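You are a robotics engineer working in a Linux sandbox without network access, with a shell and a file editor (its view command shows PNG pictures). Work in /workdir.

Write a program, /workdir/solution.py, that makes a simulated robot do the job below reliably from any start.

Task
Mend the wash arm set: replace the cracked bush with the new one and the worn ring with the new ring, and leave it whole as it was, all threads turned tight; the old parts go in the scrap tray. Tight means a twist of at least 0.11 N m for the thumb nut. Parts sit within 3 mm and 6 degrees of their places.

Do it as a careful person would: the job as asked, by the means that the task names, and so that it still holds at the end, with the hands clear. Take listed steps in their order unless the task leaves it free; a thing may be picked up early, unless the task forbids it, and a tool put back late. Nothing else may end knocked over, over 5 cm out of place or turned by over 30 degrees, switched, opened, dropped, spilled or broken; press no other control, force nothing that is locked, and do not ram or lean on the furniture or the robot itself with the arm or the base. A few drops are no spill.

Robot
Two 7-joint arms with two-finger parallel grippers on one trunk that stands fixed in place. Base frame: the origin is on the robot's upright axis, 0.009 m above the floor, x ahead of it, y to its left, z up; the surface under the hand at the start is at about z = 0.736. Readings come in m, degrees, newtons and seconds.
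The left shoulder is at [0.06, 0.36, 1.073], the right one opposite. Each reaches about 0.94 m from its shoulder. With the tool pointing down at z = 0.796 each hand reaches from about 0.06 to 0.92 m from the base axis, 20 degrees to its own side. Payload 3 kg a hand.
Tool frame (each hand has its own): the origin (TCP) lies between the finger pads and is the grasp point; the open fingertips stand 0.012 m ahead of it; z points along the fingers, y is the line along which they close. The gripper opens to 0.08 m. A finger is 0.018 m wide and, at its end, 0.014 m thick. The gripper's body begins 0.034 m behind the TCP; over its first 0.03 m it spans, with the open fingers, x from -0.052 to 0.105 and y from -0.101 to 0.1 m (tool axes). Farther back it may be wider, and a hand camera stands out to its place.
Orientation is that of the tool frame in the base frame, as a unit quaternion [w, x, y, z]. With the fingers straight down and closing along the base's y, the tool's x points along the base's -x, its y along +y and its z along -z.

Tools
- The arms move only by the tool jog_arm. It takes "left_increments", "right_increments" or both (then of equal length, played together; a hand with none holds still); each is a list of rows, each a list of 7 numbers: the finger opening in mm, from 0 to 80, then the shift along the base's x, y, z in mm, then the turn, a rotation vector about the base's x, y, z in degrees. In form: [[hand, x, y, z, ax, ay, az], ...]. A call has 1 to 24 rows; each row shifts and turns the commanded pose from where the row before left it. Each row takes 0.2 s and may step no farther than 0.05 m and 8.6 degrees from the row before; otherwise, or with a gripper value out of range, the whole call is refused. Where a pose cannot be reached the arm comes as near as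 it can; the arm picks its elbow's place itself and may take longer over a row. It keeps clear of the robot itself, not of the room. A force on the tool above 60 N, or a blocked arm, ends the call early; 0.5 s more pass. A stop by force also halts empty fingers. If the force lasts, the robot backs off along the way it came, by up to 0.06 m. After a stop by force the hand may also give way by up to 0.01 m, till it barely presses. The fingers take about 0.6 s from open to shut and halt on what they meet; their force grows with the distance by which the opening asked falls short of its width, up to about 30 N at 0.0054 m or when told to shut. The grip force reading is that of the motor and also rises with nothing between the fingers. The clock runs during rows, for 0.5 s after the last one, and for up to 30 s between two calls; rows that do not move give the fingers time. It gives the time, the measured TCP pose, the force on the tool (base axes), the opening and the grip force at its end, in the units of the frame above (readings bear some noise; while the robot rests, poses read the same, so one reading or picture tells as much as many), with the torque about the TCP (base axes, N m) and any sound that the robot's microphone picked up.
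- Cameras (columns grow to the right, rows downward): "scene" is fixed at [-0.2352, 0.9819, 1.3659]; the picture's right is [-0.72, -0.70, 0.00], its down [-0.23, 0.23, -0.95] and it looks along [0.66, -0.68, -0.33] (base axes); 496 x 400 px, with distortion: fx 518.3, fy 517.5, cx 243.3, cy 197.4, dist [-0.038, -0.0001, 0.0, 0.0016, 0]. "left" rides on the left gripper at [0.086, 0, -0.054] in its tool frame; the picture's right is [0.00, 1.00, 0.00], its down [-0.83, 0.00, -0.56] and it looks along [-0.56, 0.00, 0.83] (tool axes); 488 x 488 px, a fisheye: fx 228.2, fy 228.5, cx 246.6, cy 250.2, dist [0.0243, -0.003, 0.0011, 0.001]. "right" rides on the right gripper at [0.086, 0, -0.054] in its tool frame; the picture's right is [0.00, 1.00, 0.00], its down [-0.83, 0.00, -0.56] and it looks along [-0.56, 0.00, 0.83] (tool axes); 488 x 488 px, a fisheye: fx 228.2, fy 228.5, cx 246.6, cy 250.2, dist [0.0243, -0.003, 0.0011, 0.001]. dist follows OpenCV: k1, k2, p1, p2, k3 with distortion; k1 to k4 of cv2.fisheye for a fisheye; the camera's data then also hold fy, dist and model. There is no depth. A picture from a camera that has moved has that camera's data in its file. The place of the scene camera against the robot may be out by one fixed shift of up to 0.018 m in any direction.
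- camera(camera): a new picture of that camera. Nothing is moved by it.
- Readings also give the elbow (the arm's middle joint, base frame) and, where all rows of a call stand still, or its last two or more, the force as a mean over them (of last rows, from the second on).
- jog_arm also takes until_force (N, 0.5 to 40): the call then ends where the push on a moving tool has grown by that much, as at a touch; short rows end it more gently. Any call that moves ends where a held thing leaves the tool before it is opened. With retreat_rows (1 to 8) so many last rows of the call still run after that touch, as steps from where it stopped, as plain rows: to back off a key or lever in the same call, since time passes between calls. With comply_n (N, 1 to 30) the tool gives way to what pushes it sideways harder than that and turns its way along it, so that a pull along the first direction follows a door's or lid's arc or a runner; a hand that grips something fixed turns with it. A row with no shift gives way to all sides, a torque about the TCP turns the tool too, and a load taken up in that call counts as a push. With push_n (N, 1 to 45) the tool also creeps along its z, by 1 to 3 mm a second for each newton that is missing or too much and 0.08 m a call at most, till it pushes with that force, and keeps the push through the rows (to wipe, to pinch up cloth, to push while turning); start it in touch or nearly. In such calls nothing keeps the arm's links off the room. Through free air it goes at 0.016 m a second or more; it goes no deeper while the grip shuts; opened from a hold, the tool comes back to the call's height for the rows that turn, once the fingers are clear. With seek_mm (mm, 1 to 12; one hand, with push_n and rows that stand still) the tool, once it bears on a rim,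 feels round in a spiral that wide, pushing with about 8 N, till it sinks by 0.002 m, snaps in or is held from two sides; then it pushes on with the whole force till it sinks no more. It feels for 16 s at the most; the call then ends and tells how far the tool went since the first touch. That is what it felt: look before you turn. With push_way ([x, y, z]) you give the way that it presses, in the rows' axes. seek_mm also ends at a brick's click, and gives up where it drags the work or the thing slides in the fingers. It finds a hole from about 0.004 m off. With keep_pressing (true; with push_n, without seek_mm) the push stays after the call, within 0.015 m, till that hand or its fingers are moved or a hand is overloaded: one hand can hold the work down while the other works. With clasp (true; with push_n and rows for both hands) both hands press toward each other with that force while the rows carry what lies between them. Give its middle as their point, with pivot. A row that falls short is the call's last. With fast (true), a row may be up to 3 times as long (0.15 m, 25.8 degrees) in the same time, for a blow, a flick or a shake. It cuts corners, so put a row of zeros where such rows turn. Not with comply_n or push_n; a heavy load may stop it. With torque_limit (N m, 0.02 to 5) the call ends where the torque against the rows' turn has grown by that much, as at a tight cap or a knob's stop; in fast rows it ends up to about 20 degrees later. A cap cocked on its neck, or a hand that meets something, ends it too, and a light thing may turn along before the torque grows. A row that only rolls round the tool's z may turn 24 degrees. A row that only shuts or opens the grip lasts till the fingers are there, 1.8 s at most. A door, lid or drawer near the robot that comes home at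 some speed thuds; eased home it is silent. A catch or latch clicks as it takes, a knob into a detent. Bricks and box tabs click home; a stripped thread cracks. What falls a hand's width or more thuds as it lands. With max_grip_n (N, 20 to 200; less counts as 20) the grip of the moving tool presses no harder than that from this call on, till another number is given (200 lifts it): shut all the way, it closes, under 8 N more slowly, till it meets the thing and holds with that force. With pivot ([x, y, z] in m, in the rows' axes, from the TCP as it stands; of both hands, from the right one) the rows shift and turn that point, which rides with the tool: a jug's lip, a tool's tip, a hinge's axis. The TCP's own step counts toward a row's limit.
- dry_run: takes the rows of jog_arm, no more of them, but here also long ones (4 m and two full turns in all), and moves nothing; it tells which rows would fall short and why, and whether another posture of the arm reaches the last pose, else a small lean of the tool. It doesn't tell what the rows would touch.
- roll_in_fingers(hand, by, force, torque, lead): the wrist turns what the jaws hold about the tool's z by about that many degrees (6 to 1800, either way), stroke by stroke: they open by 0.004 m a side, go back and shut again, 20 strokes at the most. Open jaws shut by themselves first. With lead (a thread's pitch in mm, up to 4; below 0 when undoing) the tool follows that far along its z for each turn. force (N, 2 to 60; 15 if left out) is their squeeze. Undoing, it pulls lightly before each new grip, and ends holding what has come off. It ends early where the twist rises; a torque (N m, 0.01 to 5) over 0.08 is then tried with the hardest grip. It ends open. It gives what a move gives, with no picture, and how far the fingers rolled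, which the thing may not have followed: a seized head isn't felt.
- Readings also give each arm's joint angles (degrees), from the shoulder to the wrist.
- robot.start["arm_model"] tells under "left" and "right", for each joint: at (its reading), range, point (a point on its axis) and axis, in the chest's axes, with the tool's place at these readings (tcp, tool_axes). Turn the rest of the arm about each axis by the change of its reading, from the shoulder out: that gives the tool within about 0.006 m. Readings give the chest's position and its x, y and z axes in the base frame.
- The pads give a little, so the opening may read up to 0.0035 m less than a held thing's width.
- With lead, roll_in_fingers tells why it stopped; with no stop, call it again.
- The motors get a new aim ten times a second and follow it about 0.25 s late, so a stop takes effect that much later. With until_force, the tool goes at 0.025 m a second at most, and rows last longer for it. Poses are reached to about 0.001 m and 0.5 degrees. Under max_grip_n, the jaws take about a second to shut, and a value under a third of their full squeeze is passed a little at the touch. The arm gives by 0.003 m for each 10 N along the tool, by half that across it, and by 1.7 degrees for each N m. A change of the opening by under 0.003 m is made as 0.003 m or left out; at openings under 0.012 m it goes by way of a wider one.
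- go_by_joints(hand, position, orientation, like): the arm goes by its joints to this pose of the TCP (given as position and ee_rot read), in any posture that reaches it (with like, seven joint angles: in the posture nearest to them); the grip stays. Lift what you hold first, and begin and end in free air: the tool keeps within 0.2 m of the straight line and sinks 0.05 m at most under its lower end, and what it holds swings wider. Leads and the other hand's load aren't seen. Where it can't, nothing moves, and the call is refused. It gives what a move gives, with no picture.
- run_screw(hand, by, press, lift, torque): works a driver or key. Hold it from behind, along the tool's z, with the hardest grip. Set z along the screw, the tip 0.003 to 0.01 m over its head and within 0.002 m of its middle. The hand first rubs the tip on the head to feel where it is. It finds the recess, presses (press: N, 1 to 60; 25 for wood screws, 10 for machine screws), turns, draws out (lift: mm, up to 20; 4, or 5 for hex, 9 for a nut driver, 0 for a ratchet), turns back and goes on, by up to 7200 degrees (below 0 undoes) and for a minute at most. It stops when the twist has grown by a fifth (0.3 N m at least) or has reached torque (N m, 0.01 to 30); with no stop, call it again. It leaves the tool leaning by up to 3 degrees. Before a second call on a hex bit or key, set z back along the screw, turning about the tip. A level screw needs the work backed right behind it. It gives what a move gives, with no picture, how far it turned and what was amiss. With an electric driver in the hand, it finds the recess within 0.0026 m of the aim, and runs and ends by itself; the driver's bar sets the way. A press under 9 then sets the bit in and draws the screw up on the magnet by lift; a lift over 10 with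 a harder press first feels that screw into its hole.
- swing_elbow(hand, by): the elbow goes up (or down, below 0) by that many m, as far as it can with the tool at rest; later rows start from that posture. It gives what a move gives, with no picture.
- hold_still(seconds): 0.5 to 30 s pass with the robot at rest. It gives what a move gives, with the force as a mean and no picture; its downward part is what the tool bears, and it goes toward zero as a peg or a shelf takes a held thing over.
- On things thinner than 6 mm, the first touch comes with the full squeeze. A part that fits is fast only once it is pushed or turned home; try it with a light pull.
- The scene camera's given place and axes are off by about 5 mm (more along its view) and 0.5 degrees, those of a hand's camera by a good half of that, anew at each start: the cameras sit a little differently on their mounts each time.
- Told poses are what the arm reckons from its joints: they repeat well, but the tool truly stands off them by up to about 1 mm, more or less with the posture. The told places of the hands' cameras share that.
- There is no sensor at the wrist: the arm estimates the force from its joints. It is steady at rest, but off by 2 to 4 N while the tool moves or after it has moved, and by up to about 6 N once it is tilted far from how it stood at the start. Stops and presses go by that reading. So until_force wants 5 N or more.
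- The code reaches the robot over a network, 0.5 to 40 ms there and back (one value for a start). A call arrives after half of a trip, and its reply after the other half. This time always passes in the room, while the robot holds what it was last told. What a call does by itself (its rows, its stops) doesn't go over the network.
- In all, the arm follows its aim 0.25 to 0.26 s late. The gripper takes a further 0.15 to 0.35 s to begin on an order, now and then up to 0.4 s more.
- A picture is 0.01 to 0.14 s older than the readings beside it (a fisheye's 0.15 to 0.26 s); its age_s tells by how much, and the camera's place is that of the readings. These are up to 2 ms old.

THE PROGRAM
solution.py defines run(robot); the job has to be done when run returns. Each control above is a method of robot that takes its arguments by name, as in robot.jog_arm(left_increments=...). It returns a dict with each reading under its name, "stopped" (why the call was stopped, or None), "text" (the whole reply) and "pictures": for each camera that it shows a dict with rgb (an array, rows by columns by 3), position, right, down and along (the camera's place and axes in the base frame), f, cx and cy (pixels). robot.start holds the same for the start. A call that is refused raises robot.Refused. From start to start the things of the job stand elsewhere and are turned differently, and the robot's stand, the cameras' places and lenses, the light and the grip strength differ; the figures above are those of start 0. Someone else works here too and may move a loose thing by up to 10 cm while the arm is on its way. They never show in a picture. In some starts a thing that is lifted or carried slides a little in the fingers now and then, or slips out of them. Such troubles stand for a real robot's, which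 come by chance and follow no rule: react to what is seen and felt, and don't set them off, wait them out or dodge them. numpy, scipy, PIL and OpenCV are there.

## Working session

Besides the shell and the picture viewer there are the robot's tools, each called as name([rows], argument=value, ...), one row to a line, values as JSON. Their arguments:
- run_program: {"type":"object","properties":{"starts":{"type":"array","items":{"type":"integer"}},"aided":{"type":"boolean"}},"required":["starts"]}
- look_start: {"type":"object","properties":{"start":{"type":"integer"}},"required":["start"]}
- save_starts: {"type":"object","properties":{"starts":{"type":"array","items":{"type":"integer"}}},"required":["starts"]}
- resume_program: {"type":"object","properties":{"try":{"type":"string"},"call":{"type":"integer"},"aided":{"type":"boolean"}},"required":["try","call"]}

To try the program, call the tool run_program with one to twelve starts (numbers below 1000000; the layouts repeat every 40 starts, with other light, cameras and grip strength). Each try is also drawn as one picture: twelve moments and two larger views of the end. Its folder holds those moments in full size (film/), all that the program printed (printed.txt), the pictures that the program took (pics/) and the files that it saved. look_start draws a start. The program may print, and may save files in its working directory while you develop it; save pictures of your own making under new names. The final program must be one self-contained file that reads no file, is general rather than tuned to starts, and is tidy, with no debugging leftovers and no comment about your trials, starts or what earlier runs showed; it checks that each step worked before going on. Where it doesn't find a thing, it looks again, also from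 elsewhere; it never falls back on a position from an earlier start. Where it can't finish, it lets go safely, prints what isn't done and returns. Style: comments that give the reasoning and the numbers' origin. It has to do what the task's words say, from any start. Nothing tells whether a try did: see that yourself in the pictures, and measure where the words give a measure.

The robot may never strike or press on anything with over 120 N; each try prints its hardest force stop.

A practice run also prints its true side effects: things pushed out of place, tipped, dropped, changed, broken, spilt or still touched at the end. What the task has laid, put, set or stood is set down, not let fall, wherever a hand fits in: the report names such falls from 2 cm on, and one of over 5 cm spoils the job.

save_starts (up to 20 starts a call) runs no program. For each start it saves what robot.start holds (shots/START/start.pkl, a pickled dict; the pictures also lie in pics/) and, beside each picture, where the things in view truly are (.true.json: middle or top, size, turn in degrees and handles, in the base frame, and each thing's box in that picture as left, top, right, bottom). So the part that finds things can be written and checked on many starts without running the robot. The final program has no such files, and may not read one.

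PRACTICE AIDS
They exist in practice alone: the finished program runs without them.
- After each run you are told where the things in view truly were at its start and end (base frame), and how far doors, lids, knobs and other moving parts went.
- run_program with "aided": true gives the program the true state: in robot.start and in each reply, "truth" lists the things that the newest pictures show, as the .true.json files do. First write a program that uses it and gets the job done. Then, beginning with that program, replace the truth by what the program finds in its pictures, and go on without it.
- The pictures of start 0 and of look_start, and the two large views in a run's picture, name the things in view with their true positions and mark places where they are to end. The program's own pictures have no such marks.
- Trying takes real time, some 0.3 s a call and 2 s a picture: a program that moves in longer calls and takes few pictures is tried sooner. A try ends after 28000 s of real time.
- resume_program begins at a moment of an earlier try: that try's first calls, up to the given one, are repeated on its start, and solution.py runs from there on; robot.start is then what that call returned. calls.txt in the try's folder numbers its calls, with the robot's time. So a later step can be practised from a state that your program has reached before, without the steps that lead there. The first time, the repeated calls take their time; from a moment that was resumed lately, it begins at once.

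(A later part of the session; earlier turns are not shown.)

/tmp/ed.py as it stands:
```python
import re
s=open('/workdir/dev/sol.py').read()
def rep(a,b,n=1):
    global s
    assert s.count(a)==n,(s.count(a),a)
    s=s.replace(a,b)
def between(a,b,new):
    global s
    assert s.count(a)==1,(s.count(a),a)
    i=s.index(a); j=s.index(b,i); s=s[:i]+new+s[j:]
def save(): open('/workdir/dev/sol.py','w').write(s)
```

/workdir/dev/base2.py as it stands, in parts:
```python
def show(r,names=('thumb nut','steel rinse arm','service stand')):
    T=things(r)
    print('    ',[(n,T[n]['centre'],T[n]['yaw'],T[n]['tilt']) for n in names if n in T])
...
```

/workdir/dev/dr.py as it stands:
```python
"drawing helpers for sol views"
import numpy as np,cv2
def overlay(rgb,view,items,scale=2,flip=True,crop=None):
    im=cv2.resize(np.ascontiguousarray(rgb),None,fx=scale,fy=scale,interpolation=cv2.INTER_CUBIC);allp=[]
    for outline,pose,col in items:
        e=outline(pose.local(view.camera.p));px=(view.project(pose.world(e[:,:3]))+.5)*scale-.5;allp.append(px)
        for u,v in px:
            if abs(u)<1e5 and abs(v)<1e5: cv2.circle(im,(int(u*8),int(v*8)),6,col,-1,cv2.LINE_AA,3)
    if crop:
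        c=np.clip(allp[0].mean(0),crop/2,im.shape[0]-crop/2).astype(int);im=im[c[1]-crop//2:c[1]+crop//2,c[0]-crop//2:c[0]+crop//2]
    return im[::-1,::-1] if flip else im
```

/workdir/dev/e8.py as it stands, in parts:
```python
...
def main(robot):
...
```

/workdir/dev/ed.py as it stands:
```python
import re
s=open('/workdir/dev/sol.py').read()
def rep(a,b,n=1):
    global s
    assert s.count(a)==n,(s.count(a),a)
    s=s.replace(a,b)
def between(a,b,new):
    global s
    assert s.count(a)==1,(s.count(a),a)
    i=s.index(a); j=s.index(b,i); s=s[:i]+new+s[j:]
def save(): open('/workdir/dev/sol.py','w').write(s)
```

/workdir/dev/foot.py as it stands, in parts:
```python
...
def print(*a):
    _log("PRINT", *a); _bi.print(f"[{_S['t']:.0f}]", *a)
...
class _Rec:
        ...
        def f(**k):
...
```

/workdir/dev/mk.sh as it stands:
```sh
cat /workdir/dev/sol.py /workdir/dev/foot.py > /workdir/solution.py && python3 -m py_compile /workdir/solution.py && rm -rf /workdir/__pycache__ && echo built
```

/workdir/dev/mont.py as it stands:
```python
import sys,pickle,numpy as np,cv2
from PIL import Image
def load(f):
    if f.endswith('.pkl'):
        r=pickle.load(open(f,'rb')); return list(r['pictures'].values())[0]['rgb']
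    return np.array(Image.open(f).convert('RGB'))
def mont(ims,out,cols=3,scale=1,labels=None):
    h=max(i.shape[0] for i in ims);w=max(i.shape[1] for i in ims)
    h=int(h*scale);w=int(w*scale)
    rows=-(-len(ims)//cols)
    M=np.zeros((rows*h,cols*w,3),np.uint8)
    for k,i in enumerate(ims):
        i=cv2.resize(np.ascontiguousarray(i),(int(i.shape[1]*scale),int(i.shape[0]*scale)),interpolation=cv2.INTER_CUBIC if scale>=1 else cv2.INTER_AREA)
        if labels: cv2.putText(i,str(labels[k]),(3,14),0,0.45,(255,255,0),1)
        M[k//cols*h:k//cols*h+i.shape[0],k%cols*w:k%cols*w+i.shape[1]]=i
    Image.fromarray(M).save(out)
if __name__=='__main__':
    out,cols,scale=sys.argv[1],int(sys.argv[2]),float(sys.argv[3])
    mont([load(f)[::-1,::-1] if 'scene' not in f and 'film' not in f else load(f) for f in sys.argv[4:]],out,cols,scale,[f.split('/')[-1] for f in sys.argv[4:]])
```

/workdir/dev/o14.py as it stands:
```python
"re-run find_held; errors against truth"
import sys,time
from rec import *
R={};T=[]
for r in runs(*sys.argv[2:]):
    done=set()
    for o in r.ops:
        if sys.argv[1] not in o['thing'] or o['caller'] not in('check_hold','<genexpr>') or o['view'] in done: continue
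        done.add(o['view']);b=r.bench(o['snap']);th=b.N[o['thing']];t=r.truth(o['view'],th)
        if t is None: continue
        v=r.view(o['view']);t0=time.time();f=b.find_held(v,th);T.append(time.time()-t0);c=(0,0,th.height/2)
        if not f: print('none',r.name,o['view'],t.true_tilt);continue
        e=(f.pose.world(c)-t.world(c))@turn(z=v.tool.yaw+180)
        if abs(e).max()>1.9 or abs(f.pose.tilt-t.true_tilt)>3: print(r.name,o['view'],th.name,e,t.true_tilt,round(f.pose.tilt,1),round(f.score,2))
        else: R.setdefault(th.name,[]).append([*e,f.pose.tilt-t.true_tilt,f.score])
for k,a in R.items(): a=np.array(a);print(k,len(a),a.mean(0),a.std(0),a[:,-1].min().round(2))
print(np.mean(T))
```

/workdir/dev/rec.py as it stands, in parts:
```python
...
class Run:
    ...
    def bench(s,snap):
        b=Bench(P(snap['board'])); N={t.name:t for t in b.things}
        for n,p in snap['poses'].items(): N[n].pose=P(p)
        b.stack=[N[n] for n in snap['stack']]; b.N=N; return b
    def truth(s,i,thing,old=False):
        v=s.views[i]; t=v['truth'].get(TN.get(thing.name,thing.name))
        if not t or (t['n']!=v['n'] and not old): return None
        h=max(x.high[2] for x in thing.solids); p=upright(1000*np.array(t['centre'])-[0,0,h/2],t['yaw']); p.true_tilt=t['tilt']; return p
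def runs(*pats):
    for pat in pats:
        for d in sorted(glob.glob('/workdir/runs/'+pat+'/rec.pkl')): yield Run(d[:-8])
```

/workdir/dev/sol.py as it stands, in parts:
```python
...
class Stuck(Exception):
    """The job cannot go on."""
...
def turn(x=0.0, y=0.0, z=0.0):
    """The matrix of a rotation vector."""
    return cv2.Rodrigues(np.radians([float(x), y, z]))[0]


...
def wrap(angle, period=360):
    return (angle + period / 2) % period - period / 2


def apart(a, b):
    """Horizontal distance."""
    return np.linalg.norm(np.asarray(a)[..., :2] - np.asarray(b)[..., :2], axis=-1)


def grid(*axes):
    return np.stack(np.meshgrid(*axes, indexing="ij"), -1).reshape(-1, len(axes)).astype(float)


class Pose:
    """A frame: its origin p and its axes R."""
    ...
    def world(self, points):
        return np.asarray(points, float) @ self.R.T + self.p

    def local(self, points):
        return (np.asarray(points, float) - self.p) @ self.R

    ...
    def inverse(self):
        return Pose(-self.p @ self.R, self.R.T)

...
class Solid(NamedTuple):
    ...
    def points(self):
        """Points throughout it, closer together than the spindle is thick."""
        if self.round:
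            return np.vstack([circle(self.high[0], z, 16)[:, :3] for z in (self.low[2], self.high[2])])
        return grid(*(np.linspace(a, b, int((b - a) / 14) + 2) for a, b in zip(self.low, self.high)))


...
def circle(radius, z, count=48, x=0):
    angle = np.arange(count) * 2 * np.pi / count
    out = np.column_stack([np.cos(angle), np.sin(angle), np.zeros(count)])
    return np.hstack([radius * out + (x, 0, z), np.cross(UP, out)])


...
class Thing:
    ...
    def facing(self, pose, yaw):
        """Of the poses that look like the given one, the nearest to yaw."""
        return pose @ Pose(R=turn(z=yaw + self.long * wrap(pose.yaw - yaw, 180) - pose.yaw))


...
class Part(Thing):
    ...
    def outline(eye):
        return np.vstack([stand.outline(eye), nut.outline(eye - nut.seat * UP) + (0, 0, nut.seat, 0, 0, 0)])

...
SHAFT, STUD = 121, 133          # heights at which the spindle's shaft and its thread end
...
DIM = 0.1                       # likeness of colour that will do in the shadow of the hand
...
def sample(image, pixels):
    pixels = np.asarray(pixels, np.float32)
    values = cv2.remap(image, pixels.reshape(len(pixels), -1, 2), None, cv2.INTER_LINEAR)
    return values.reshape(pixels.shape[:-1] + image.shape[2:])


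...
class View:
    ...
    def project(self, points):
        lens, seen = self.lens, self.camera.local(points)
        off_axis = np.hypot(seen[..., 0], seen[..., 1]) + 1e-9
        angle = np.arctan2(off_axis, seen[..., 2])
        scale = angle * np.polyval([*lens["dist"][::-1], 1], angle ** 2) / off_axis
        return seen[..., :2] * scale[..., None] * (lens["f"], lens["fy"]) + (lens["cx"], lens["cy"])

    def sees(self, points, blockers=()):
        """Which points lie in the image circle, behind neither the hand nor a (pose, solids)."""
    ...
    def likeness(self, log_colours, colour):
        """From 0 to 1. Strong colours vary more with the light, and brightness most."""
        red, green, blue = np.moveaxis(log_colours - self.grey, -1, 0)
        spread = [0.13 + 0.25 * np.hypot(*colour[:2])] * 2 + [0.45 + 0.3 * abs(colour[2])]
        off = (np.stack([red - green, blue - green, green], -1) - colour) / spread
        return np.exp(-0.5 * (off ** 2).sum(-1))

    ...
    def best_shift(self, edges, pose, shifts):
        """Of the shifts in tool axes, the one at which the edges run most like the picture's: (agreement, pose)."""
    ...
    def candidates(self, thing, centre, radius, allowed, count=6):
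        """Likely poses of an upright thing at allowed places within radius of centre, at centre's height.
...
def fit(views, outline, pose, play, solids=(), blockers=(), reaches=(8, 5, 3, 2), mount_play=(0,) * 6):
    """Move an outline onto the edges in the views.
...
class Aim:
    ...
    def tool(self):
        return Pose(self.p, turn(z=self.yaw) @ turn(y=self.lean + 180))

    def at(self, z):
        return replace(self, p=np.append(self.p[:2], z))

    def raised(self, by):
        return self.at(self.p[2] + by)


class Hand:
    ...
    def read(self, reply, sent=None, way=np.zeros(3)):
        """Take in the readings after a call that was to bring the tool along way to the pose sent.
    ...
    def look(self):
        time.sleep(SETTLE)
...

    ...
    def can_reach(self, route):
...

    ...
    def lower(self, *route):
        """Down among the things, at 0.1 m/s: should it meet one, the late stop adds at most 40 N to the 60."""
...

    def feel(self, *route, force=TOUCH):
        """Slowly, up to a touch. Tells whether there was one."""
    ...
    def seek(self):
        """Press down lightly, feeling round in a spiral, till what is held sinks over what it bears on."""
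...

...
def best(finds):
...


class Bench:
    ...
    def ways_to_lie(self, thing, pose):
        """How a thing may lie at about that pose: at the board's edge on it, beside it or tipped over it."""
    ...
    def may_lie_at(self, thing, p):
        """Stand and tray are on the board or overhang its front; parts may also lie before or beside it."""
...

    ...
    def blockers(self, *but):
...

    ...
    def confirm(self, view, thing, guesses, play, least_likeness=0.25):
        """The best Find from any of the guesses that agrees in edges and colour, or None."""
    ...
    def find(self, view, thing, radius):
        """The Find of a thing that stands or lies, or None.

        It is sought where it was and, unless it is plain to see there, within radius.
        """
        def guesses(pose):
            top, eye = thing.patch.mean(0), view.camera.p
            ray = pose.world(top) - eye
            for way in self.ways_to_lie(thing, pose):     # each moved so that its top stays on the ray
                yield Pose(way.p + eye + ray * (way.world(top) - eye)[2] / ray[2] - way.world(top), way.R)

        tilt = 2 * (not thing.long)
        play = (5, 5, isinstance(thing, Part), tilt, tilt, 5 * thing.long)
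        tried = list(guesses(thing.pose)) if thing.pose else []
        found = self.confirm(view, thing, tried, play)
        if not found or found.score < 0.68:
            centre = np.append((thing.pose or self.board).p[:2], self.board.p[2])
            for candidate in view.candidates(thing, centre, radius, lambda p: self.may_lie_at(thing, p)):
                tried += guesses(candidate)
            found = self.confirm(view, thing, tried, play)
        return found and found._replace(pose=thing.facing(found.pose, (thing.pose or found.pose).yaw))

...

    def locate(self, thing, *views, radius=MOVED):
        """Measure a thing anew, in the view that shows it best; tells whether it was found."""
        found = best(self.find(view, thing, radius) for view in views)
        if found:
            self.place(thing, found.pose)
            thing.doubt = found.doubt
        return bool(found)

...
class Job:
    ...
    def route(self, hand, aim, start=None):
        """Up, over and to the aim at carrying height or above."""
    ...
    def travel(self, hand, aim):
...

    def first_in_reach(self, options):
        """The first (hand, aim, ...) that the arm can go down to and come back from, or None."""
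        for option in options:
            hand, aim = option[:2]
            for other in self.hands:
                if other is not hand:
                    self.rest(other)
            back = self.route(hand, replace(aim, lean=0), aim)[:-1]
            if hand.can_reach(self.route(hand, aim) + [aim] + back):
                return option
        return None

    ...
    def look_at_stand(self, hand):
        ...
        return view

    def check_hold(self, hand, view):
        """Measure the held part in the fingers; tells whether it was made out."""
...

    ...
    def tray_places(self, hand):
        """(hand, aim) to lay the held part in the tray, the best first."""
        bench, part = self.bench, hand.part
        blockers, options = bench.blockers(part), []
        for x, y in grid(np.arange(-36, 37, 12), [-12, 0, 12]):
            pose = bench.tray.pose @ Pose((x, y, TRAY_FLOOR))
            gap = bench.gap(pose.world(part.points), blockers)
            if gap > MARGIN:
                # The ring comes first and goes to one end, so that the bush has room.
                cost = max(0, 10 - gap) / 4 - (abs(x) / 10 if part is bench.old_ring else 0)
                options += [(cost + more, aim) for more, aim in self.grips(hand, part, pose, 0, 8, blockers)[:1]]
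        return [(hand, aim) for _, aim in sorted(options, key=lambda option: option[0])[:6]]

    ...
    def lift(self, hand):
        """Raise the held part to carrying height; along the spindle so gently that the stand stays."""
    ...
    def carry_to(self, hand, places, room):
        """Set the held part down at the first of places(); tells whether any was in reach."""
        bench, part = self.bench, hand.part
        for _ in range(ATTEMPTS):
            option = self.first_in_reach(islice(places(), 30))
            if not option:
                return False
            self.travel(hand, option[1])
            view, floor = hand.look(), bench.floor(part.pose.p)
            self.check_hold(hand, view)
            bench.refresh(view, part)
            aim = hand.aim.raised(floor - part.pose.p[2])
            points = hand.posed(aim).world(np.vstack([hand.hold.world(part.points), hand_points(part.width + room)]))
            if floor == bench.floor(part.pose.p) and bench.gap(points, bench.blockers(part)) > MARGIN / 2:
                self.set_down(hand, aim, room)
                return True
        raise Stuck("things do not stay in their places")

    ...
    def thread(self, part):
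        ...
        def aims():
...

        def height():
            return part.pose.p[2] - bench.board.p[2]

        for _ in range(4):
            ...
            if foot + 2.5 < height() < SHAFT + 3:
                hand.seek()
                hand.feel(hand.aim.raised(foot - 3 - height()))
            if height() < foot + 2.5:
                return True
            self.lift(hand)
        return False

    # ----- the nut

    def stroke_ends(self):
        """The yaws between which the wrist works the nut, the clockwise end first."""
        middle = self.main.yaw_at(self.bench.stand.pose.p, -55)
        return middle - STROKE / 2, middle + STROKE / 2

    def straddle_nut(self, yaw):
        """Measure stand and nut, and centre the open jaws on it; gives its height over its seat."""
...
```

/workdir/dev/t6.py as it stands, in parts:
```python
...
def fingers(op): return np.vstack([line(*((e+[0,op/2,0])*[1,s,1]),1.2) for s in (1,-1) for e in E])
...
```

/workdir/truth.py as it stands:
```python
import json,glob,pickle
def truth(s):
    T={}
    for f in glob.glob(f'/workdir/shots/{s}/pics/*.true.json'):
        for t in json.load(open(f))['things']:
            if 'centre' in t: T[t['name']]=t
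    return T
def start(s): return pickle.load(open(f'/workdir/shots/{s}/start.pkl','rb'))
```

```bash
cd /workdir/dev && cat o7.py; python3 - <<'EOF'
import pickle,numpy as np
np.set_printoptions(suppress=True,precision=1)
D=pickle.load(open('/tmp/held.pkl','rb'))
for n,v,p,tl,tt,sl,L in D:
    if 'bush' in p and tl<170 and L and n[:3]=='016':
        s=[l for l in L if l[0] is None]; b=max(L,key=lambda l:l[2])
        print(n,v,p,tl,'true',tt,'slide %.1f'%sl,'stay',[(round(l[2],2),round(l[3],1),l[6]) for l in s],'best',round(b[2],2),round(b[3],1),b[6])
print()
for n,v,p,tl,tt,sl,L in D:
    if tt>3 or sl>3: 
        s=[l for l in L if l[0] is None]; b=max(L,key=lambda l:l[2],default=None)
        print(n,v,p,tl,'true',tt,'slide %.1f'%sl,'stay',[(round(l[2],2),round(l[3],1),l[6]) for l in s],'best',b and (round(b[2],2),round(b[3],1),b[6]))
EOF
```

```text
"o7.py run:view:thing ... overlay truth (magenta) and find (yellow)"
import sys
from rec import *
ims=[];lab=[];C={}
for a in sys.argv[1:]:
    n,i,t=a.split(':');i=int(i);r=C.setdefault(n,None) or Run(n);C[n]=r;b=r.bench(r.views[i]['snap']);th=[x for x in b.things if t in x.name][0];vw=r.view(i);tp=r.truth(i,th,True)
    f=b.find(vw,th,130)
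    im=overlay(vw.lens['rgb'],vw,[(lambda e:th.outline(e)[::4],tp,(255,0,255))]+([(th.outline,f.pose,(255,255,0))] if f else []),2 if th.long else 3,crop=400);ims.append(im);lab.append(f'{a} {f and round(f.score,2)}')
mont(ims,'/tmp/a.png',3,1,lab)
016_start17 31 cracked bush 133 true 0 slide 0.2 stay [(np.float64(0.67), np.float64(3.9), array([-0.7, -0.2, -1. ]))] best 0.69 9.6 [-1.2 -0.1 -1.7]
016_start17 39 new bush 133 true 0 slide 0.6 stay [(np.float64(0.74), np.float64(0.2), array([-0.4,  0.5,  0.2]))] best 0.74 0.6 [-0.3  0.5  0.4]
016_start19 30 cracked bush 133 true 0 slide 0.4 stay [(np.float64(0.64), np.float64(4.6), array([-1.1, -0. , -0.4]))] best 0.65 8.6 [-1.4 -0.1 -0.6]
016_start19 42 new bush 133 true 1 slide 0.8 stay [(np.float64(0.78), np.float64(0.4), array([-0.4,  0.3, -0.2]))] best 0.78 0.5 [-0.4  0.3 -0.1]
016_start2 27 cracked bush 133 true 0 slide 0.4 stay [(np.float64(0.69), np.float64(3.8), array([-0.4,  0.4, -0.6]))] best 0.71 12.8 [-1.1  0.4 -0.7]
016_start2 35 new bush 133 true 0 slide 0.8 stay [(np.float64(0.76), np.float64(1.1), array([-0.4,  0.5, -0.7]))] best 0.76 1.1 [-0.4  0.5 -0.7]
016_start20 27 cracked bush 133 true 0 slide 0.6 stay [(np.float64(0.68), np.float64(5.1), array([-0.5, -0.2, -1.2]))] best 0.69 9.9 [-0.9 -0.3 -1.4]
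016_start22 27 cracked bush 133 true 0 slide 1.0 stay [(np.float64(0.68), np.float64(2.0), array([-0.3, -0.3,  0.9]))] best 0.69 2.9 [-0.2 -0.3  1. ]
016_start22 38 new bush 133 true 1 slide 1.0 stay [(np.float64(0.7), np.float64(0.6), array([-0.5, -0.1,  0.6]))] best 0.71 13.4 [-1.4 -0.  -0.1]
016_start22 39 new bush 133 true 1 slide 2.1 stay [(np.float64(0.73), np.float64(10.2), array([-1.8, -0. , -0.5]))] best 0.74 7.4 [-1.6 -0.  -0.5]
016_start22 43 new bush 133 true 0 slide 1.3 stay [(np.float64(0.7), np.float64(0.5), array([-0.4, -0.4,  0.1]))] best 0.71 1.9 [-0.3 -0.4  0.4]
016_start27 31 cracked bush 133 true 1 slide 0.7 stay [(np.float64(0.67), np.float64(3.4), array([-0.7,  0.4,  0.3]))] best 0.72 15.4 [-1.9  0.4 -0.6]
016_start27 43 new bush 133 true 0 slide 0.8 stay [(np.float64(0.8), np.float64(0.8), array([-0.3, -0. ,  0.6]))] best 0.8 1.0 [-0.3 -0.   0.6]
016_start28 34 cracked bush 133 true 0 slide 1.3 stay [(np.float64(0.6), np.float64(3.7), array([-0.5, -0.5,  0.3]))] best 0.7 16.8 [-2.3 -0.4 -1.8]
016_start28 42 new bush 133 true 0 slide 3.3 stay [(np.float64(0.66), np.float64(1.7), array([-1.2, -1.5, -0. ]))] best 0.67 0.5 [-1.4 -1.4 -0.3]
016_start3 27 cracked bush 133 true 0 slide 1.1 stay [(np.float64(0.72), np.float64(0.7), array([-0.7,  0.6, -0. ]))] best 0.72 3.4 [-1.1  0.7 -0.7]
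016_start3 35 new bush 133 true 0 slide 1.2 stay [(np.float64(0.8), np.float64(0.3), array([-0.9, -0.1,  0.5]))] best 0.8 0.4 [-0.9 -0.1  0.6]
016_start30 27 cracked bush 133 true 0 slide 1.1 stay [(np.float64(0.71), np.float64(4.7), array([-0.7,  0.7, -1.1]))] best 0.71 5.5 [-0.8  0.7 -1.2]
016_start30 35 new bush 133 true 0 slide 0.7 stay [(np.float64(0.8), np.float64(1.3), array([-0.2, -0. , -1. ]))] best 0.8 1.5 [-0.2 -0.  -1. ]
016_start35 27 cracked bush 133 true 0 slide 1.9 stay [(np.float64(0.76), np.float64(6.5), array([-1.3,  0.8, -0.1]))] best 0.77 10.0 [-1.6  0.8 -0.1]
016_start35 35 new bush 133 true 0 slide 2.0 stay [(np.float64(0.72), np.float64(0.3), array([-0.6,  0.7, -0.3]))] best 0.72 0.3 [-0.6  0.7 -0.3]
016_start6 32 cracked bush 133 true 0 slide 0.2 stay [(np.float64(0.58), np.float64(2.9), array([-0.8, -0.9,  0.5]))] best 0.6 6.2 [-1.2 -0.9  0.1]
016_start6 44 new bush 133 true 0 slide 0.7 stay [(np.float64(0.76), np.float64(0.7), array([-0.7, -1. ,  0.8]))] best 0.76 1.8 [-0.6 -1.   1. ]
016_start8 31 cracked bush 133 true 0 slide 1.3 stay [(np.float64(0.59), np.float64(1.8), array([0.8, 0.8, 0.1]))] best 0.66 14.1 [-0.2  0.8 -0.5]
016_start8 39 new bush 133 true 1 slide 1.5 stay [(np.float64(0.75), np.float64(0.9), array([0.7, 1.6, 1. ]))] best 0.76 2.2 [0.9 1.6 1.2]

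016_start19 38 new bush 180 true 13 slide 1.1 stay [(np.float64(0.73), np.float64(13.4), array([-0.4,  0.4,  0.4]))] best (np.float64(0.73), np.float64(13.4), array([-0.4,  0.4,  0.4]))
016_start2 44 new ring 180 true 18 slide 1.9 stay [(np.float64(0.58), np.float64(18.2), array([-1. ,  0.7,  0.1]))] best (np.float64(0.6), np.float64(17.9), array([-1.5,  0.6, -0.3]))
016_start2 45 new ring 180 true 19 slide 1.3 stay [(np.float64(0.62), np.float64(18.6), array([-0.4,  0.3, -0.4]))] best (np.float64(0.63), np.float64(18.4), array([-0.9,  0.3, -0.6]))
016_start20 21 worn ring 176 true 4 slide 1.1 stay [(np.float64(0.65), np.float64(4.3), array([-0.7,  0.2, -0.2]))] best (np.float64(0.65), np.float64(4.3), array([-0.7,  0.2, -0.2]))
016_start27 39 new bush 180 true 16 slide 1.8 stay [(np.float64(0.78), np.float64(16.1), array([-0.7,  0.3,  0.3]))] best (np.float64(0.78), np.float64(16.1), array([-0.7,  0.3,  0.3]))
016_start28 42 new bush 133 true 0 slide 3.3 stay [(np.float64(0.66), np.float64(1.7), array([-1.2, -1.5, -0. ]))] best (np.float64(0.67), np.float64(0.5), array([-1.4, -1.4, -0.3]))
016_start3 24 grey wash arm 180 true 2 slide 3.1 stay [(np.float64(0.48), np.float64(2.3), array([ 0.2, -0.2,  0.5]))] best (np.float64(0.48), np.float64(2.3), array([ 0.2, -0.2,  0.4]))
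016_start3 39 grey wash arm 180 true 0 slide 4.3 stay [(np.float64(0.36), np.float64(0.9), array([2. , 0.7, 3.1]))] best (np.float64(0.48), np.float64(0.3), array([-0. ,  0.5,  0.7]))
016_start3 40 grey wash arm 180 true 24 slide 24.4 stay [] best (np.float64(0.53), np.float64(23.8), array([-0.5, -0.2,  0.7]))
016_start3 41 grey wash arm 180 true 24 slide 0.7 stay [(np.float64(0.54), np.float64(24.0), array([-0.3, -0.1,  1.4]))] best (np.float64(0.54), np.float64(24.0), array([-0.3, -0.1,  1.4]))
016_start3 46 grey wash arm 180 true 6 slide 7.2 stay [] best (np.float64(0.46), np.float64(5.7), array([-0.1,  0.3,  0.9]))
016_start3 47 grey wash arm 180 true 34 slide 37.1 stay [] best (np.float64(0.34), np.float64(30.1), array([  1.4,  -2. , -87.5]))
016_start3 48 grey wash arm 180 true 34 slide 36.8 stay [] best None
016_start6 21 worn ring 176 true 4 slide 2.6 stay [(np.float64(0.48), np.float64(4.0), array([-1.5, -1.7,  0.3]))] best (np.float64(0.48), np.float64(4.0), array([-1.5, -1.7,  0.3]))
016_start6 40 new bush 180 true 12 slide 1.8 stay [(np.float64(0.66), np.float64(12.4), array([-0.4, -0.8,  1. ]))] best (np.float64(0.66), np.float64(12.3), array([-0.2, -0.9,  1.1]))
015_start10 39 grey wash arm 180 true 20 slide 21.7 stay [] best (np.float64(0.41), np.float64(22.2), array([ 0.1, -0.3,  2.7]))
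015_start10 40 grey wash arm 180 true 20 slide 3.3 stay [(np.float64(0.35), np.float64(19.2), array([ 2.7, -0.1, -1.1]))] best (np.float64(0.47), np.float64(21.0), array([-0.3, -0.1,  0.5]))
015_start10 41 grey wash arm 180 true 24 slide 10.0 stay [(np.float64(0.27), np.float64(20.0), array([-0.7, -0.8, -5.2]))] best (np.float64(0.51), np.float64(24.3), array([ 0.3, -0.7,  0. ]))
015_start10 42 grey wash arm 180 true 24 slide 4.6 stay [(np.float64(0.36), np.float64(24.8), array([4.1, 0.2, 0.5]))] best (np.float64(0.53), np.float64(24.6), array([0.5, 0.3, 0.5]))
015_start10 64 grey wash arm 179 true 7 slide 5.1 stay [(np.float64(0.39), np.float64(5.1), array([ 0.6, -0.4,  0.2]))] best (np.float64(0.44), np.float64(6.2), array([ 0.7, -0.4, -0.3]))
015_start10 65 grey wash arm 179 true 6 slide 2.5 stay [(np.float64(0.51), np.float64(6.1), array([ 0.4,  0.2, -0.1]))] best (np.float64(0.51), np.float64(6.1), array([ 0.4,  0.2, -0.1]))
015_start12 19 steel rinse arm 180 true 0 slide 16.6 stay [] best (np.float64(0.56), np.float64(1.0), array([ 0.3,  0.1, -0.1]))
015_start12 20 steel rinse arm 180 true 0 slide 16.4 stay [] best (np.float64(0.58), np.float64(1.3), array([0.8, 0.3, 0. ]))
015_start12 21 steel rinse arm 180 true 0 slide 16.4 stay [] best (np.float64(0.58), np.float64(1.2), array([ 0.6,  0.2, -0. ]))
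015_start12 55 new ring 180 true 23 slide 2.2 stay [(np.float64(0.57), np.float64(22.8), array([-0.1, -0.1, -0.2]))] best (np.float64(0.58), np.float64(22.3), array([-0.9, -0.2, -0.8]))
015_start12 56 new ring 180 true 23 slide 1.0 stay [(np.float64(0.52), np.float64(22.7), array([ 0.5, -0.7, -0.8]))] best (np.float64(0.52), np.float64(22.6), array([ 0.1, -0.7, -1.1]))
015_start28 15 thumb nut 180 true 1 slide 3.6 stay [(np.float64(0.7), np.float64(0.6), array([-2.3,  0.2, -0.7]))] best (np.float64(0.7), np.float64(0.6), array([-2.3,  0.1, -0.7]))
015_start28 16 thumb nut 180 true 2 slide 4.2 stay [(np.float64(0.53), np.float64(0.5), array([ 0.3, -0.6,  0.6]))] best (np.float64(0.61), np.float64(0.3), array([-2.3, -0.4, -0.7]))
015_start4 41 grey wash arm 180 true 17 slide 17.6 stay [] best (np.float64(0.3), np.float64(8.0), array([ 2.7, -3.2, -9.4]))
015_start4 42 grey wash arm 180 true 17 slide 3.2 stay [(np.float64(0.39), np.float64(17.1), array([-0.3, -2.8,  1. ]))] best (np.float64(0.39), np.float64(17.1), array([-0.3, -2.8,  1. ]))
015_start4 43 grey wash arm 180 true 23 slide 7.4 stay [(np.float64(0.21), np.float64(17.8), array([-2.2, -3.2, -5.3]))] best (np.float64(0.33), np.float64(16.3), array([ -5.5,  -3.5, -11.9]))
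015_start4 44 grey wash arm 180 true 23 slide 8.7 stay [(np.float64(0.34), np.float64(17.5), array([-0.6, -2.3, -6.1]))] best (np.float64(0.42), np.float64(23.3), array([ 0.5, -2.5,  0.7]))
015_start4 45 grey wash arm 180 true 19 slide 3.9 stay [(np.float64(0.25), np.float64(17.5), array([ 0.4, -2. , -4. ]))] best (np.float64(0.43), np.float64(19.8), array([-0.1, -2.3,  1.2]))
015_start4 46 grey wash arm 180 true 19 slide 7.8 stay [(np.float64(0.31), np.float64(14.0), array([-0.1, -2. , -5.9]))] best (np.float64(0.42), np.float64(19.8), array([-0. , -2.2,  0.8]))
015_start6 42 new bush 180 true 13 slide 1.0 stay [(np.float64(0.68), np.float64(12.7), array([-0.4, -0.7,  0.5]))] best (np.float64(0.68), np.float64(12.8), array([-0.5, -0.7,  0.4]))
015_start9 41 grey wash arm 180 true 14 slide 12.2 stay [] best (np.float64(0.46), np.float64(13.7), array([-0.2,  0.1, -0. ]))
015_start9 42 grey wash arm 180 true 14 slide 1.2 stay [(np.float64(0.51), np.float64(13.9), array([-0.7,  0.9,  0.7]))] best (np.float64(0.51), np.float64(13.9), array([-0.7,  0.9,  0.7]))
015_start9 59 new bush 133 true 1 slide 3.2 stay [(np.float64(0.65), np.float64(3.5), array([ 0.8, -0.4,  1.4]))] best (np.float64(0.66), np.float64(1.6), array([ 0.5, -0.4,  0.7]))
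```

```bash
cd /workdir/dev && cat > o16.py <<'EOF'
"all candidate fits, labelled true/false"
import sys,time,pickle
from rec import *
out=[];k=int(sys.argv[1])
for ri,r in enumerate(runs(*sys.argv[2:])):
    if ri%2!=k: continue
    done=set()
    for o in r.ops:
        if o['caller']!='find' or o['view']<5 or (o['view'],o['thing']) in done or not o['snap']: continue
        done.add((o['view'],o['thing']));b=r.bench(o['snap']);th=b.N[o['thing']];t=r.truth(o['view'],th,True)
        if t is None or th.pose is None: continue
        view=r.view(o['view']);bl=b.blockers(th)
        tilt = 2 * (not th.long);play = (5, 5, isinstance(th, Part), tilt, tilt, 5 * th.long)
        centre = np.append(th.pose.p[:2], b.board.p[2])
        for j,c in enumerate([th.pose]+view.candidates(th, centre, 130, lambda p: b.may_lie_at(th, p))):
            top, eye = th.patch.mean(0), view.camera.p;ray = c.world(top) - eye
            for way in b.ways_to_lie(th,c):
                g=Pose(way.p + eye + ray * (way.world(top) - eye)[2] / ray[2] - way.world(top), way.R)
                pose,match,vis=fit([view],th.outline,g,play,th.solids,bl)
                patch=pose.world(th.patch);patch=patch[view.sees(patch,bl)]
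                if match>.4 and vis>.3 and len(patch):
                    lk=view.likeness(sample(view.log, view.project(patch)), th.colour).mean()
                    if lk>.25: out.append((r.name,o['view'],th.name,j,match,vis,lk,apart(pose.p,t.p),abs(wrap(pose.yaw-t.yaw,180))*th.long,np.linalg.norm(pose.p-eye)))
pickle.dump(out,open(f'/tmp/cand{k}.pkl','wb'))
EOF
(OMP_NUM_THREADS=1 python3 o16.py 0 '016*' & OMP_NUM_THREADS=1 python3 o16.py 1 '016*'; wait) ; cat > /tmp/h2.py <<'EOF'
import pickle,numpy as np
np.set_printoptions(suppress=True,precision=2,linewidth=200)
D=pickle.load(open('/tmp/cand0.pkl','rb'))+pickle.load(open('/tmp/cand1.pkl','rb'))
for n in sorted({d[2] for d in D}):
    T={};F=[]
    for d in D:
        if d[2]!=n: continue
        s=d[4]+.3*(d[6]-1)+.2*(d[5]-1);e=d[4]*d[5]
        if d[7]<4 and d[8]<3: T[d[:2]]=max(T.get(d[:2],(0,)),(s,e,d[5],d[6]))
        elif d[7]>15 or d[8]>20: F.append((s,e,d[5],d[6],d[0],d[1],round(d[7])))
    T=np.array(list(T.values()));print(n,len(T),'score',np.percentile(T[:,0],[0,5,25,50]),'evid',np.percentile(T[:,1],[0,5,25,50]),'vis',np.percentile(T[:,2],[0,5,25,50]))
    F.sort(key=lambda f:-f[1]);print('   false',len(F),[(*np.round(f[:4],2).tolist(),f[4][9:],*f[5:]) for f in F[:6]])
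EOF
python3 /tmp/h2.py
```

```text
cracked bush 93 score [0.69 0.77 0.87 0.89] evid [0.72 0.77 0.89 0.91] vis [0.81 0.89 1.   1.  ]
   false 25 [(0.41, 0.56, 1.0, 0.49, '17', 50, 40), (0.34, 0.49, 1.0, 0.5, '28', 53, 43), (0.36, 0.47, 0.99, 0.65, '19', 35, 51), (0.39, 0.46, 1.0, 0.76, '28', 39, 50), (0.38, 0.45, 0.99, 0.75, '2', 32, 50), (0.27, 0.44, 1.0, 0.44, '28', 53, 52)]
grey wash arm 62 score [0.59 0.6  0.64 0.68] evid [0.6  0.62 0.65 0.68] vis [0.85 0.88 0.91 0.98]
   false 26 [(0.39, 0.45, 0.98, 0.8, '22', 45, 32), (0.38, 0.43, 0.98, 0.83, '30', 25, 16), (0.38, 0.42, 0.98, 0.83, '30', 41, 18), (0.38, 0.42, 0.98, 0.83, '22', 25, 19), (0.38, 0.41, 0.98, 0.88, '35', 25, 17), (0.38, 0.41, 0.98, 0.87, '35', 37, 17)]
new bush 92 score [0.71 0.74 0.81 0.85] evid [0.59 0.65 0.84 0.88] vis [0.68 0.76 1.   1.  ]
   false 9 [(0.29, 0.5, 0.98, 0.29, '20', 49, 124), (0.3, 0.43, 0.97, 0.54, '2', 33, 150), (0.21, 0.42, 0.99, 0.29, '2', 34, 77), (0.21, 0.42, 1.0, 0.27, '2', 24, 78), (0.34, 0.42, 1.0, 0.74, '6', 15, 25), (0.24, 0.41, 0.97, 0.41, '28', 40, 98)]
new ring 97 score [0.48 0.72 0.82 0.86] evid [0.6  0.73 0.85 0.9 ] vis [0.76 0.99 1.   1.  ]
   false 16 [(0.26, 0.46, 1.0, 0.34, '22', 20, 20), (0.22, 0.44, 1.0, 0.27, '17', 15, 19), (0.23, 0.44, 1.0, 0.29, '3', 55, 21), (0.25, 0.44, 1.0, 0.38, '3', 20, 19), (0.22, 0.44, 1.0, 0.27, '17', 15, 18), (0.25, 0.43, 1.0, 0.42, '28', 36, 20)]
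scrap tray 74 score [0.51 0.57 0.66 0.7 ] evid [0.58 0.65 0.76 0.82] vis [0.68 0.76 1.   1.  ]
   false 163 [(0.69, 0.8, 1.0, 0.64, '22', 21, 15), (0.66, 0.76, 1.0, 0.67, '30', 21, 15), (0.66, 0.75, 1.0, 0.7, '3', 21, 16), (0.58, 0.73, 1.0, 0.51, '17', 25, 15), (0.62, 0.73, 1.0, 0.64, '27', 25, 15), (0.59, 0.72, 1.0, 0.59, '28', 28, 15)]
stand 520 score [0.55 0.68 0.77 0.81] evid [0.3  0.42 0.47 0.49] vis [0.36 0.44 0.48 0.53]
   false 838 [(0.61, 0.68, 0.95, 0.67, '30', 33, 15), (0.59, 0.68, 0.95, 0.62, '35', 29, 17), (0.71, 0.65, 0.79, 0.77, '2', 56, 15), (0.72, 0.64, 0.78, 0.8, '6', 60, 15), (0.66, 0.64, 0.8, 0.68, '17', 55, 16), (0.56, 0.63, 0.86, 0.53, '20', 59, 16)]
steel rinse arm 116 score [0.35 0.4  0.46 0.52] evid [0.45 0.49 0.55 0.58] vis [0.75 0.83 0.93 0.96]
   false 42 [(0.28, 0.42, 1.0, 0.54, '27', 23, 32), (0.3, 0.42, 1.0, 0.59, '28', 34, 32), (0.29, 0.42, 1.0, 0.56, '28', 34, 34), (0.3, 0.41, 0.96, 0.6, '17', 28, 32), (0.27, 0.41, 0.95, 0.51, '19', 36, 33), (0.28, 0.41, 0.96, 0.53, '19', 36, 33)]
thumb nut 79 score [0.57 0.69 0.75 0.81] evid [0.65 0.77 0.83 0.87] vis [0.9 1.  1.  1. ]
   false 4 [(0.23, 0.45, 1.0, 0.29, '20', 16, 114), (0.3, 0.43, 1.0, 0.54, '28', 33, 15), (0.21, 0.42, 1.0, 0.29, '2', 16, 147), (0.18, 0.35, 0.84, 0.34, '3', 48, 21)]
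worn ring 90 score [0.74 0.79 0.84 0.86] evid [0.63 0.78 0.85 0.87] vis [0.66 0.9  1.   1.  ]
   false 10 [(0.44, 0.45, 1.0, 0.96, '17', 69, 120), (0.42, 0.43, 1.0, 0.96, '17', 69, 126), (0.25, 0.43, 1.0, 0.43, '27', 80, 44), (0.41, 0.42, 1.0, 0.97, '17', 69, 115), (0.38, 0.41, 1.0, 0.89, '28', 75, 115), (0.39, 0.41, 1.0, 0.93, '17', 23, 140)]
```

```bash
cd /workdir/dev && cat > /tmp/h3.py <<'EOF'
import pickle,numpy as np
np.set_printoptions(suppress=True,precision=2,linewidth=200)
D=pickle.load(open('/tmp/cand0.pkl','rb'))+pickle.load(open('/tmp/cand1.pkl','rb'))
for n in ('stand','scrap tray'):
    V={}
    for d in D:
        if d[2]!=n: continue
        s=d[4]+.3*(d[6]-1)+.2*(d[5]-1);v=V.setdefault(d[:2],[(0,),(0,)])
        k=0 if d[7]<3 and d[8]<3 else 1 if d[7]>4 or d[8]>4 else None
        if k is not None: v[k]=max(v[k],(*np.round([s,d[4],d[5],d[6]],2).tolist(),round(d[7]),round(d[8])))
    L=sorted((v[0][0]-v[1][0],k,v) for k,v in V.items() if v[0][0])
    print(n,len(V),len(L),np.percentile([l[0] for l in L],[0,1,5,25,50]))
    for l in L[:14]: print('  ',round(l[0],2),l[1],l[2])
EOF
python3 /tmp/h3.py
```

```text
stand 520 518 [-0.09  0.03  0.14  0.2   0.32]
   -0.09 ('016_start3', 47) [(0.62, 0.8, 0.39, 0.79, 2, 1), (0.71, 0.89, 0.33, 0.87, 22, 90)]
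   -0.03 ('016_start3', 40) [(0.64, 0.83, 0.37, 0.8, 1, 1), (0.67, 0.84, 0.32, 0.88, 22, 90)]
   -0.02 ('016_start3', 57) [(0.64, 0.82, 0.36, 0.81, 1, 1), (0.66, 0.83, 0.31, 0.89, 22, 90)]
   0.01 ('016_start28', 58) [(0.86, 0.92, 0.78, 0.95, 3, 0), (0.85, 0.91, 0.78, 0.96, 4, 0)]
   0.01 ('016_start3', 39) [(0.71, 0.89, 0.36, 0.82, 1, 0), (0.7, 0.88, 0.3, 0.89, 22, 90)]
   0.03 ('016_start35', 39) [(0.67, 0.88, 0.39, 0.68, 1, 1), (0.64, 0.85, 0.33, 0.75, 21, 89)]
   0.04 ('016_start30', 43) [(0.82, 0.97, 0.39, 0.91, 0, 0), (0.78, 0.93, 0.31, 0.96, 22, 90)]
   0.04 ('016_start19', 46) [(0.78, 0.95, 0.38, 0.86, 0, 0), (0.74, 0.91, 0.32, 0.91, 22, 90)]
   0.04 ('016_start3', 46) [(0.63, 0.82, 0.38, 0.79, 2, 1), (0.59, 0.76, 0.32, 0.88, 21, 90)]
   0.05 ('016_start27', 47) [(0.8, 0.97, 0.36, 0.86, 1, 0), (0.75, 0.91, 0.3, 0.94, 21, 90)]
   0.05 ('016_start3', 45) [(0.65, 0.84, 0.36, 0.8, 2, 1), (0.6, 0.77, 0.31, 0.89, 22, 90)]
   0.06 ('016_start28', 25) [(0.66, 0.83, 0.48, 0.76, 0, 0), (0.6, 0.89, 0.5, 0.36, 15, 90)]
   0.06 ('016_start28', 46) [(0.78, 0.95, 0.37, 0.86, 2, 0), (0.72, 0.88, 0.32, 0.9, 20, 90)]
   0.07 ('016_start27', 21) [(0.66, 0.8, 0.67, 0.74, 0, 0), (0.59, 0.76, 0.58, 0.72, 22, 90)]
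scrap tray 74 73 [0.01 0.05 0.08 0.14 0.17]
   0.01 ('016_start3', 21) [(0.67, 0.75, 1.0, 0.74, 3, 0), (0.66, 0.75, 1.0, 0.7, 16, 0)]
   0.06 ('016_start2', 29) [(0.57, 0.76, 0.77, 0.54, 2, 1), (0.51, 0.72, 0.8, 0.44, 21, 89)]
   0.07 ('016_start20', 55) [(0.76, 0.96, 0.81, 0.47, 1, 0), (0.69, 0.9, 0.76, 0.46, 8, 0)]
   0.07 ('016_start6', 26) [(0.67, 0.73, 1.0, 0.79, 2, 0), (0.6, 0.67, 1.0, 0.77, 18, 0)]
   0.08 ('016_start20', 57) [(0.77, 0.96, 0.82, 0.47, 1, 0), (0.69, 0.9, 0.76, 0.46, 8, 0)]
   0.09 ('016_start35', 31) [(0.51, 0.61, 1.0, 0.68, 3, 1), (0.42, 0.51, 1.0, 0.68, 17, 1)]
   0.09 ('016_start22', 21) [(0.78, 0.88, 1.0, 0.67, 3, 0), (0.69, 0.8, 1.0, 0.64, 15, 0)]
   0.09 ('016_start8', 25) [(0.66, 0.8, 1.0, 0.53, 2, 0), (0.57, 0.71, 1.0, 0.52, 16, 0)]
   0.11 ('016_start35', 27) [(0.62, 0.77, 1.0, 0.52, 1, 0), (0.51, 0.66, 1.0, 0.49, 22, 89)]
   0.11 ('016_start2', 51) [(0.68, 0.83, 1.0, 0.51, 0, 1), (0.57, 0.7, 1.0, 0.54, 18, 1)]
   0.12 ('016_start20', 39) [(0.62, 0.75, 1.0, 0.57, 2, 0), (0.5, 0.63, 1.0, 0.55, 15, 0)]
   0.12 ('016_start30', 31) [(0.51, 0.65, 1.0, 0.54, 2, 0), (0.39, 0.5, 1.0, 0.62, 8, 1)]
   0.12 ('016_start19', 30) [(0.54, 0.7, 1.0, 0.47, 0, 0), (0.42, 0.6, 1.0, 0.41, 24, 90)]
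   0.13 ('016_start2', 31) [(0.61, 0.71, 1.0, 0.67, 2, 0), (0.48, 0.61, 1.0, 0.57, 33, 90)]
```

```bash
cd /workdir/dev && grep -c "np.clip(self.R\[2, 2\]" sol.py; cp sol.py sol_v3.py; python3 - <<'EOF'
exec(open('ed.py').read())
rep('''            return np.vstack([circle(self.high[0], z, 16)[:, :3] for z in (self.low[2], self.high[2])])
''','''            return np.vstack([circle(radius, z, 16)[:, :3] for z in (self.low[2], self.high[2])
                              for radius in np.arange(self.high[0], 0, -14)])
''')
between('''        tilt = 2 * (not thing.long)
        play = (5, 5,''','''    def locate(self''','''        def plausible(found):
            # One corner of the stand or the tray looks like the next, so a turn has to be earned.
            turned = abs(wrap(found.pose.yaw - thing.pose.yaw, 180)) if thing.long and thing.pose else 0
            return found._replace(score=found.score - 0.05 - 0.15 * turned / 90)

        tilt = 2 * (not thing.long)
        play = (5, 5, isinstance(thing, Part), tilt, tilt, 5 * thing.long)
        found = thing.pose and self.confirm(view, thing, guesses(thing.pose), play)
        if not found or found.score < 0.68:
            centre = np.append((thing.pose or self.board).p[:2], self.board.p[2])
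            for candidate in view.candidates(thing, centre, radius, lambda p: self.may_lie_at(thing, p)):
                other = self.confirm(view, thing, guesses(candidate), play)
                # Clutter can pass for a small outline more easily than for a long one.
                if other and other.score > (0.32 if thing.long else 0.44):
                    found = best([found, plausible(other)])
        return found and found._replace(pose=thing.facing(found.pose, (thing.pose or found.pose).yaw))

    def find_held(self, view, part):
        """The Find of a part in the fingers, or None. Between flat pads it can only slide and pitch."""
        hold, eye = view.tool.inverse() @ part.pose, part.pose.local(view.camera.p)
        edges = part.outline(eye)
        edges = edges[view.sees(part.pose.world(edges[:, :3]), [(part.pose, part.solids)])]
        # The leaning hand sees a round part nearly along its axis, where its pitch does not show.
        shows_pitch = part.long or np.hypot(*eye[:2]) > 0.5 * eye[2]
        slides = grid(np.arange(-9, 10, 1.5), [0], np.arange(-6, 19, 1.5))
        trials = [view.best_shift(edges, view.tool @ Pose(R=turn(y=pitch)) @ hold, slides)
                  for pitch in (range(-36, 37, 3) if shows_pitch else [0])]
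        guesses = [pose for _, pose in sorted(trials, key=lambda trial: -trial[0])[:8]]
        play = (3, 0.3, 3, 0.5, 8 if shows_pitch else 0.5, 1.5 * part.long)
        stayed = self.confirm(view, part, [part.pose], play, DIM)
        slid = self.confirm(view, part, guesses, play, DIM)
        return slid if slid and not (stayed and stayed.score > slid.score - 0.03) else stayed

''')
between('''        def height():
            return part.pose.p[2] - bench.board.p[2]
''','''    # ----- the nut''','''        for approach in range(4):
            option = self.first_in_reach((hand, aim) for aim in aims())
            if not option:
                raise Stuck("the spindle is out of reach")
            # From right above, the wash arm's blade would hide the stand.
            planned, aside = option[1], bench.board.R @ (-60 * bool(part.back), 0, 0)
            self.travel(hand, replace(planned, p=planned.p + aside))
            if not self.check_hold(hand, self.look_at_stand(hand)) or part.pose.tilt > 5:
                return False
            aim = min(aims(), key=lambda aim: abs(aim.yaw - planned.yaw), default=None)
            if aim and apart(planned.p, aim.p) < 10:
                hand.lower(aim.at(self.carry), aim.raised(STUD + 4 - foot))
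                # Seeking may drag the loose stand, and would lever the wash arm round in the fingers.
                if self.slide_down(aim, foot, may_seek=approach > 0 and not part.back):
                    return True
                self.lift(hand)
        return False

    def slide_down(self, aim, foot, may_seek):
        """Push the held part down the spindle to the height foot; tells whether it got there."""
        hand, part = self.main, self.main.part

        def height():
            return part.pose.p[2] - self.bench.board.p[2]

        # A first stop may be an error of the force estimate, or the bore centring on the shaft's taper.
        for _ in range(3):
            hand.feel(aim.at(hand.tool.p[2] + foot - 3 - height()))
            if height() > foot + 2.5:
                self.check_hold(hand, hand.look())
            if height() < foot + 2.5:
                return True
            on_the_end = SHAFT - 2 < height() < SHAFT + 3 or height() > STUD - 2
            if part.pose.tilt > 7 or on_the_end and not may_seek:
                break
            if on_the_end:
                hand.seek()
        return False

''')
rep('''        for x, y in grid(np.arange(-36, 37, 12), [-12, 0, 12]):
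''','''        # The ring comes first and goes to one end, so that the bush has room.
        for x, y in grid([-36, 36] if part is bench.old_ring else np.arange(-36, 37, 6), [-12, 0, 12]):
''')
rep('''                # The ring comes first and goes to one end, so that the bush has room.
                cost = max(0, 10 - gap) / 4 - (abs(x) / 10 if part is bench.old_ring else 0)
''','''                cost = max(0, 10 - gap) / 4
''')
rep('''            if hand.can_reach(self.route(hand, aim) + [aim] + back):''','''            if hand.can_reach(self.route(hand, aim) + [aim.raised(-deeper)] + back):''')
rep('''    def first_in_reach(self, options):
        """The first (hand, aim, ...) that the arm can go down to and come back from, or None."""''','''    def first_in_reach(self, options, deeper=0):
        """The first (hand, aim, ...) that the arm can go down to, or so much deeper, and come back from; or None."""''')
rep("self.first_in_reach(islice(places(), 30))","self.first_in_reach(islice(places(), 30), deeper=12)")
save()
EOF
cat o1.py | head -40; python3 o14.py '' '016*' 2>&1 | tail -22
```

```text
1
"offline: start-picture perception on all saved starts"
import sys;sys.path.insert(0,'..')
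from truth import *
import sol,time
from sol import *
np.set_printoptions(suppress=True,precision=1,linewidth=220)
class Fake:
    def __init__(s,n): s.start=start(n)
for s in map(int,sys.argv[1:]) if sys.argv[1:] else range(40):
    r=Fake(s);T=truth(s);H=[Hand(r,k) for k in('left','right')]
    V=[h.view(r.start['pictures'][h.side]) for h in H];o=f'{s:2d}'
    B=Bench(find_board(V,750));W=make_whole_set()
    for th,n,rad in((W,'cracked bush',300),(B.tray,'scrap tray',480),(B.new_bush,'new bush',480),(B.new_ring,'new ring',480)):
        F=[B.find(v,th,rad) for v in V];f=best(F);th.pose=f and f.pose
        if n in T:
            E=[f and apart(f.pose.p,1000*np.array(T[n]['centre'])) for f in F]
            if not f or f.score<.5 or any(e and e>12 for e in E): o+=f" | {th.name} "+' '.join(f"{e:.0f}@{f.score:.2f}" if f else '-' for e,f in zip(E,F))
        if th is W:
            B.stand.pose=W.pose;B.stack=[B.old_bush,B.wash_arm,B.old_ring,B.rinse_arm,B.nut]
            for p in B.stack:p.pose=B.seat(p)
    if len(o)>3: print(o)
016_start22 39 new bush [-1.93 -0.03 -0.24] 1 13.4 0.72
016_start28 15 thumb nut [-2.5  -0.46 -0.5 ] 1 1.6 0.72
016_start28 51 new ring [-1.95  0.   -0.79] 2 2.3 0.6
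016_start28 55 steel rinse arm [-2.02  0.38  0.17] 2 1.9 0.42
none 016_start3 47 34
none 016_start3 48 34
016_start6 53 new ring [-2.02 -0.28 -0.1 ] 0 0.6 0.57
016_start8 57 thumb nut [-2.65 -0.24 -0.94] 2 1.1 0.68
thumb nut 20 [-0.57  0.16 -0.34  0.17  0.68] [0.55 0.5  0.53 0.37 0.05] 0.57
steel rinse arm 21 [-0.45 -0.01  0.1   0.4   0.45] [0.7  0.43 0.45 0.33 0.05] 0.35
worn ring 18 [-0.55  0.02 -0.17  0.38  0.65] [0.71 0.62 0.39 0.25 0.07] 0.48
grey wash arm 29 [-0.17 -0.02  0.26  0.22  0.46] [0.63 0.46 0.52 0.17 0.05] 0.34
cracked bush 34 [-0.29 -0.04 -0.02  0.29  0.63] [0.41 0.42 0.44 0.21 0.06] 0.5
new bush 15 [-0.48  0.02  0.15  0.05  0.74] [0.41 0.72 0.56 0.43 0.04] 0.66
new ring 11 [-0.56  0.13 -0.59  0.5   0.64] [0.7  0.3  0.57 0.42 0.05] 0.57
0.17845145708475357
```

```bash
cd /workdir && sh dev/mk.sh && python3 -c "import ast;ast.parse(open('solution.py').read())" && cd dev && (OMP_NUM_THREADS=1 nohup python3 o1.py > /tmp/o1.txt 2>&1 &)
```

```text
built
```

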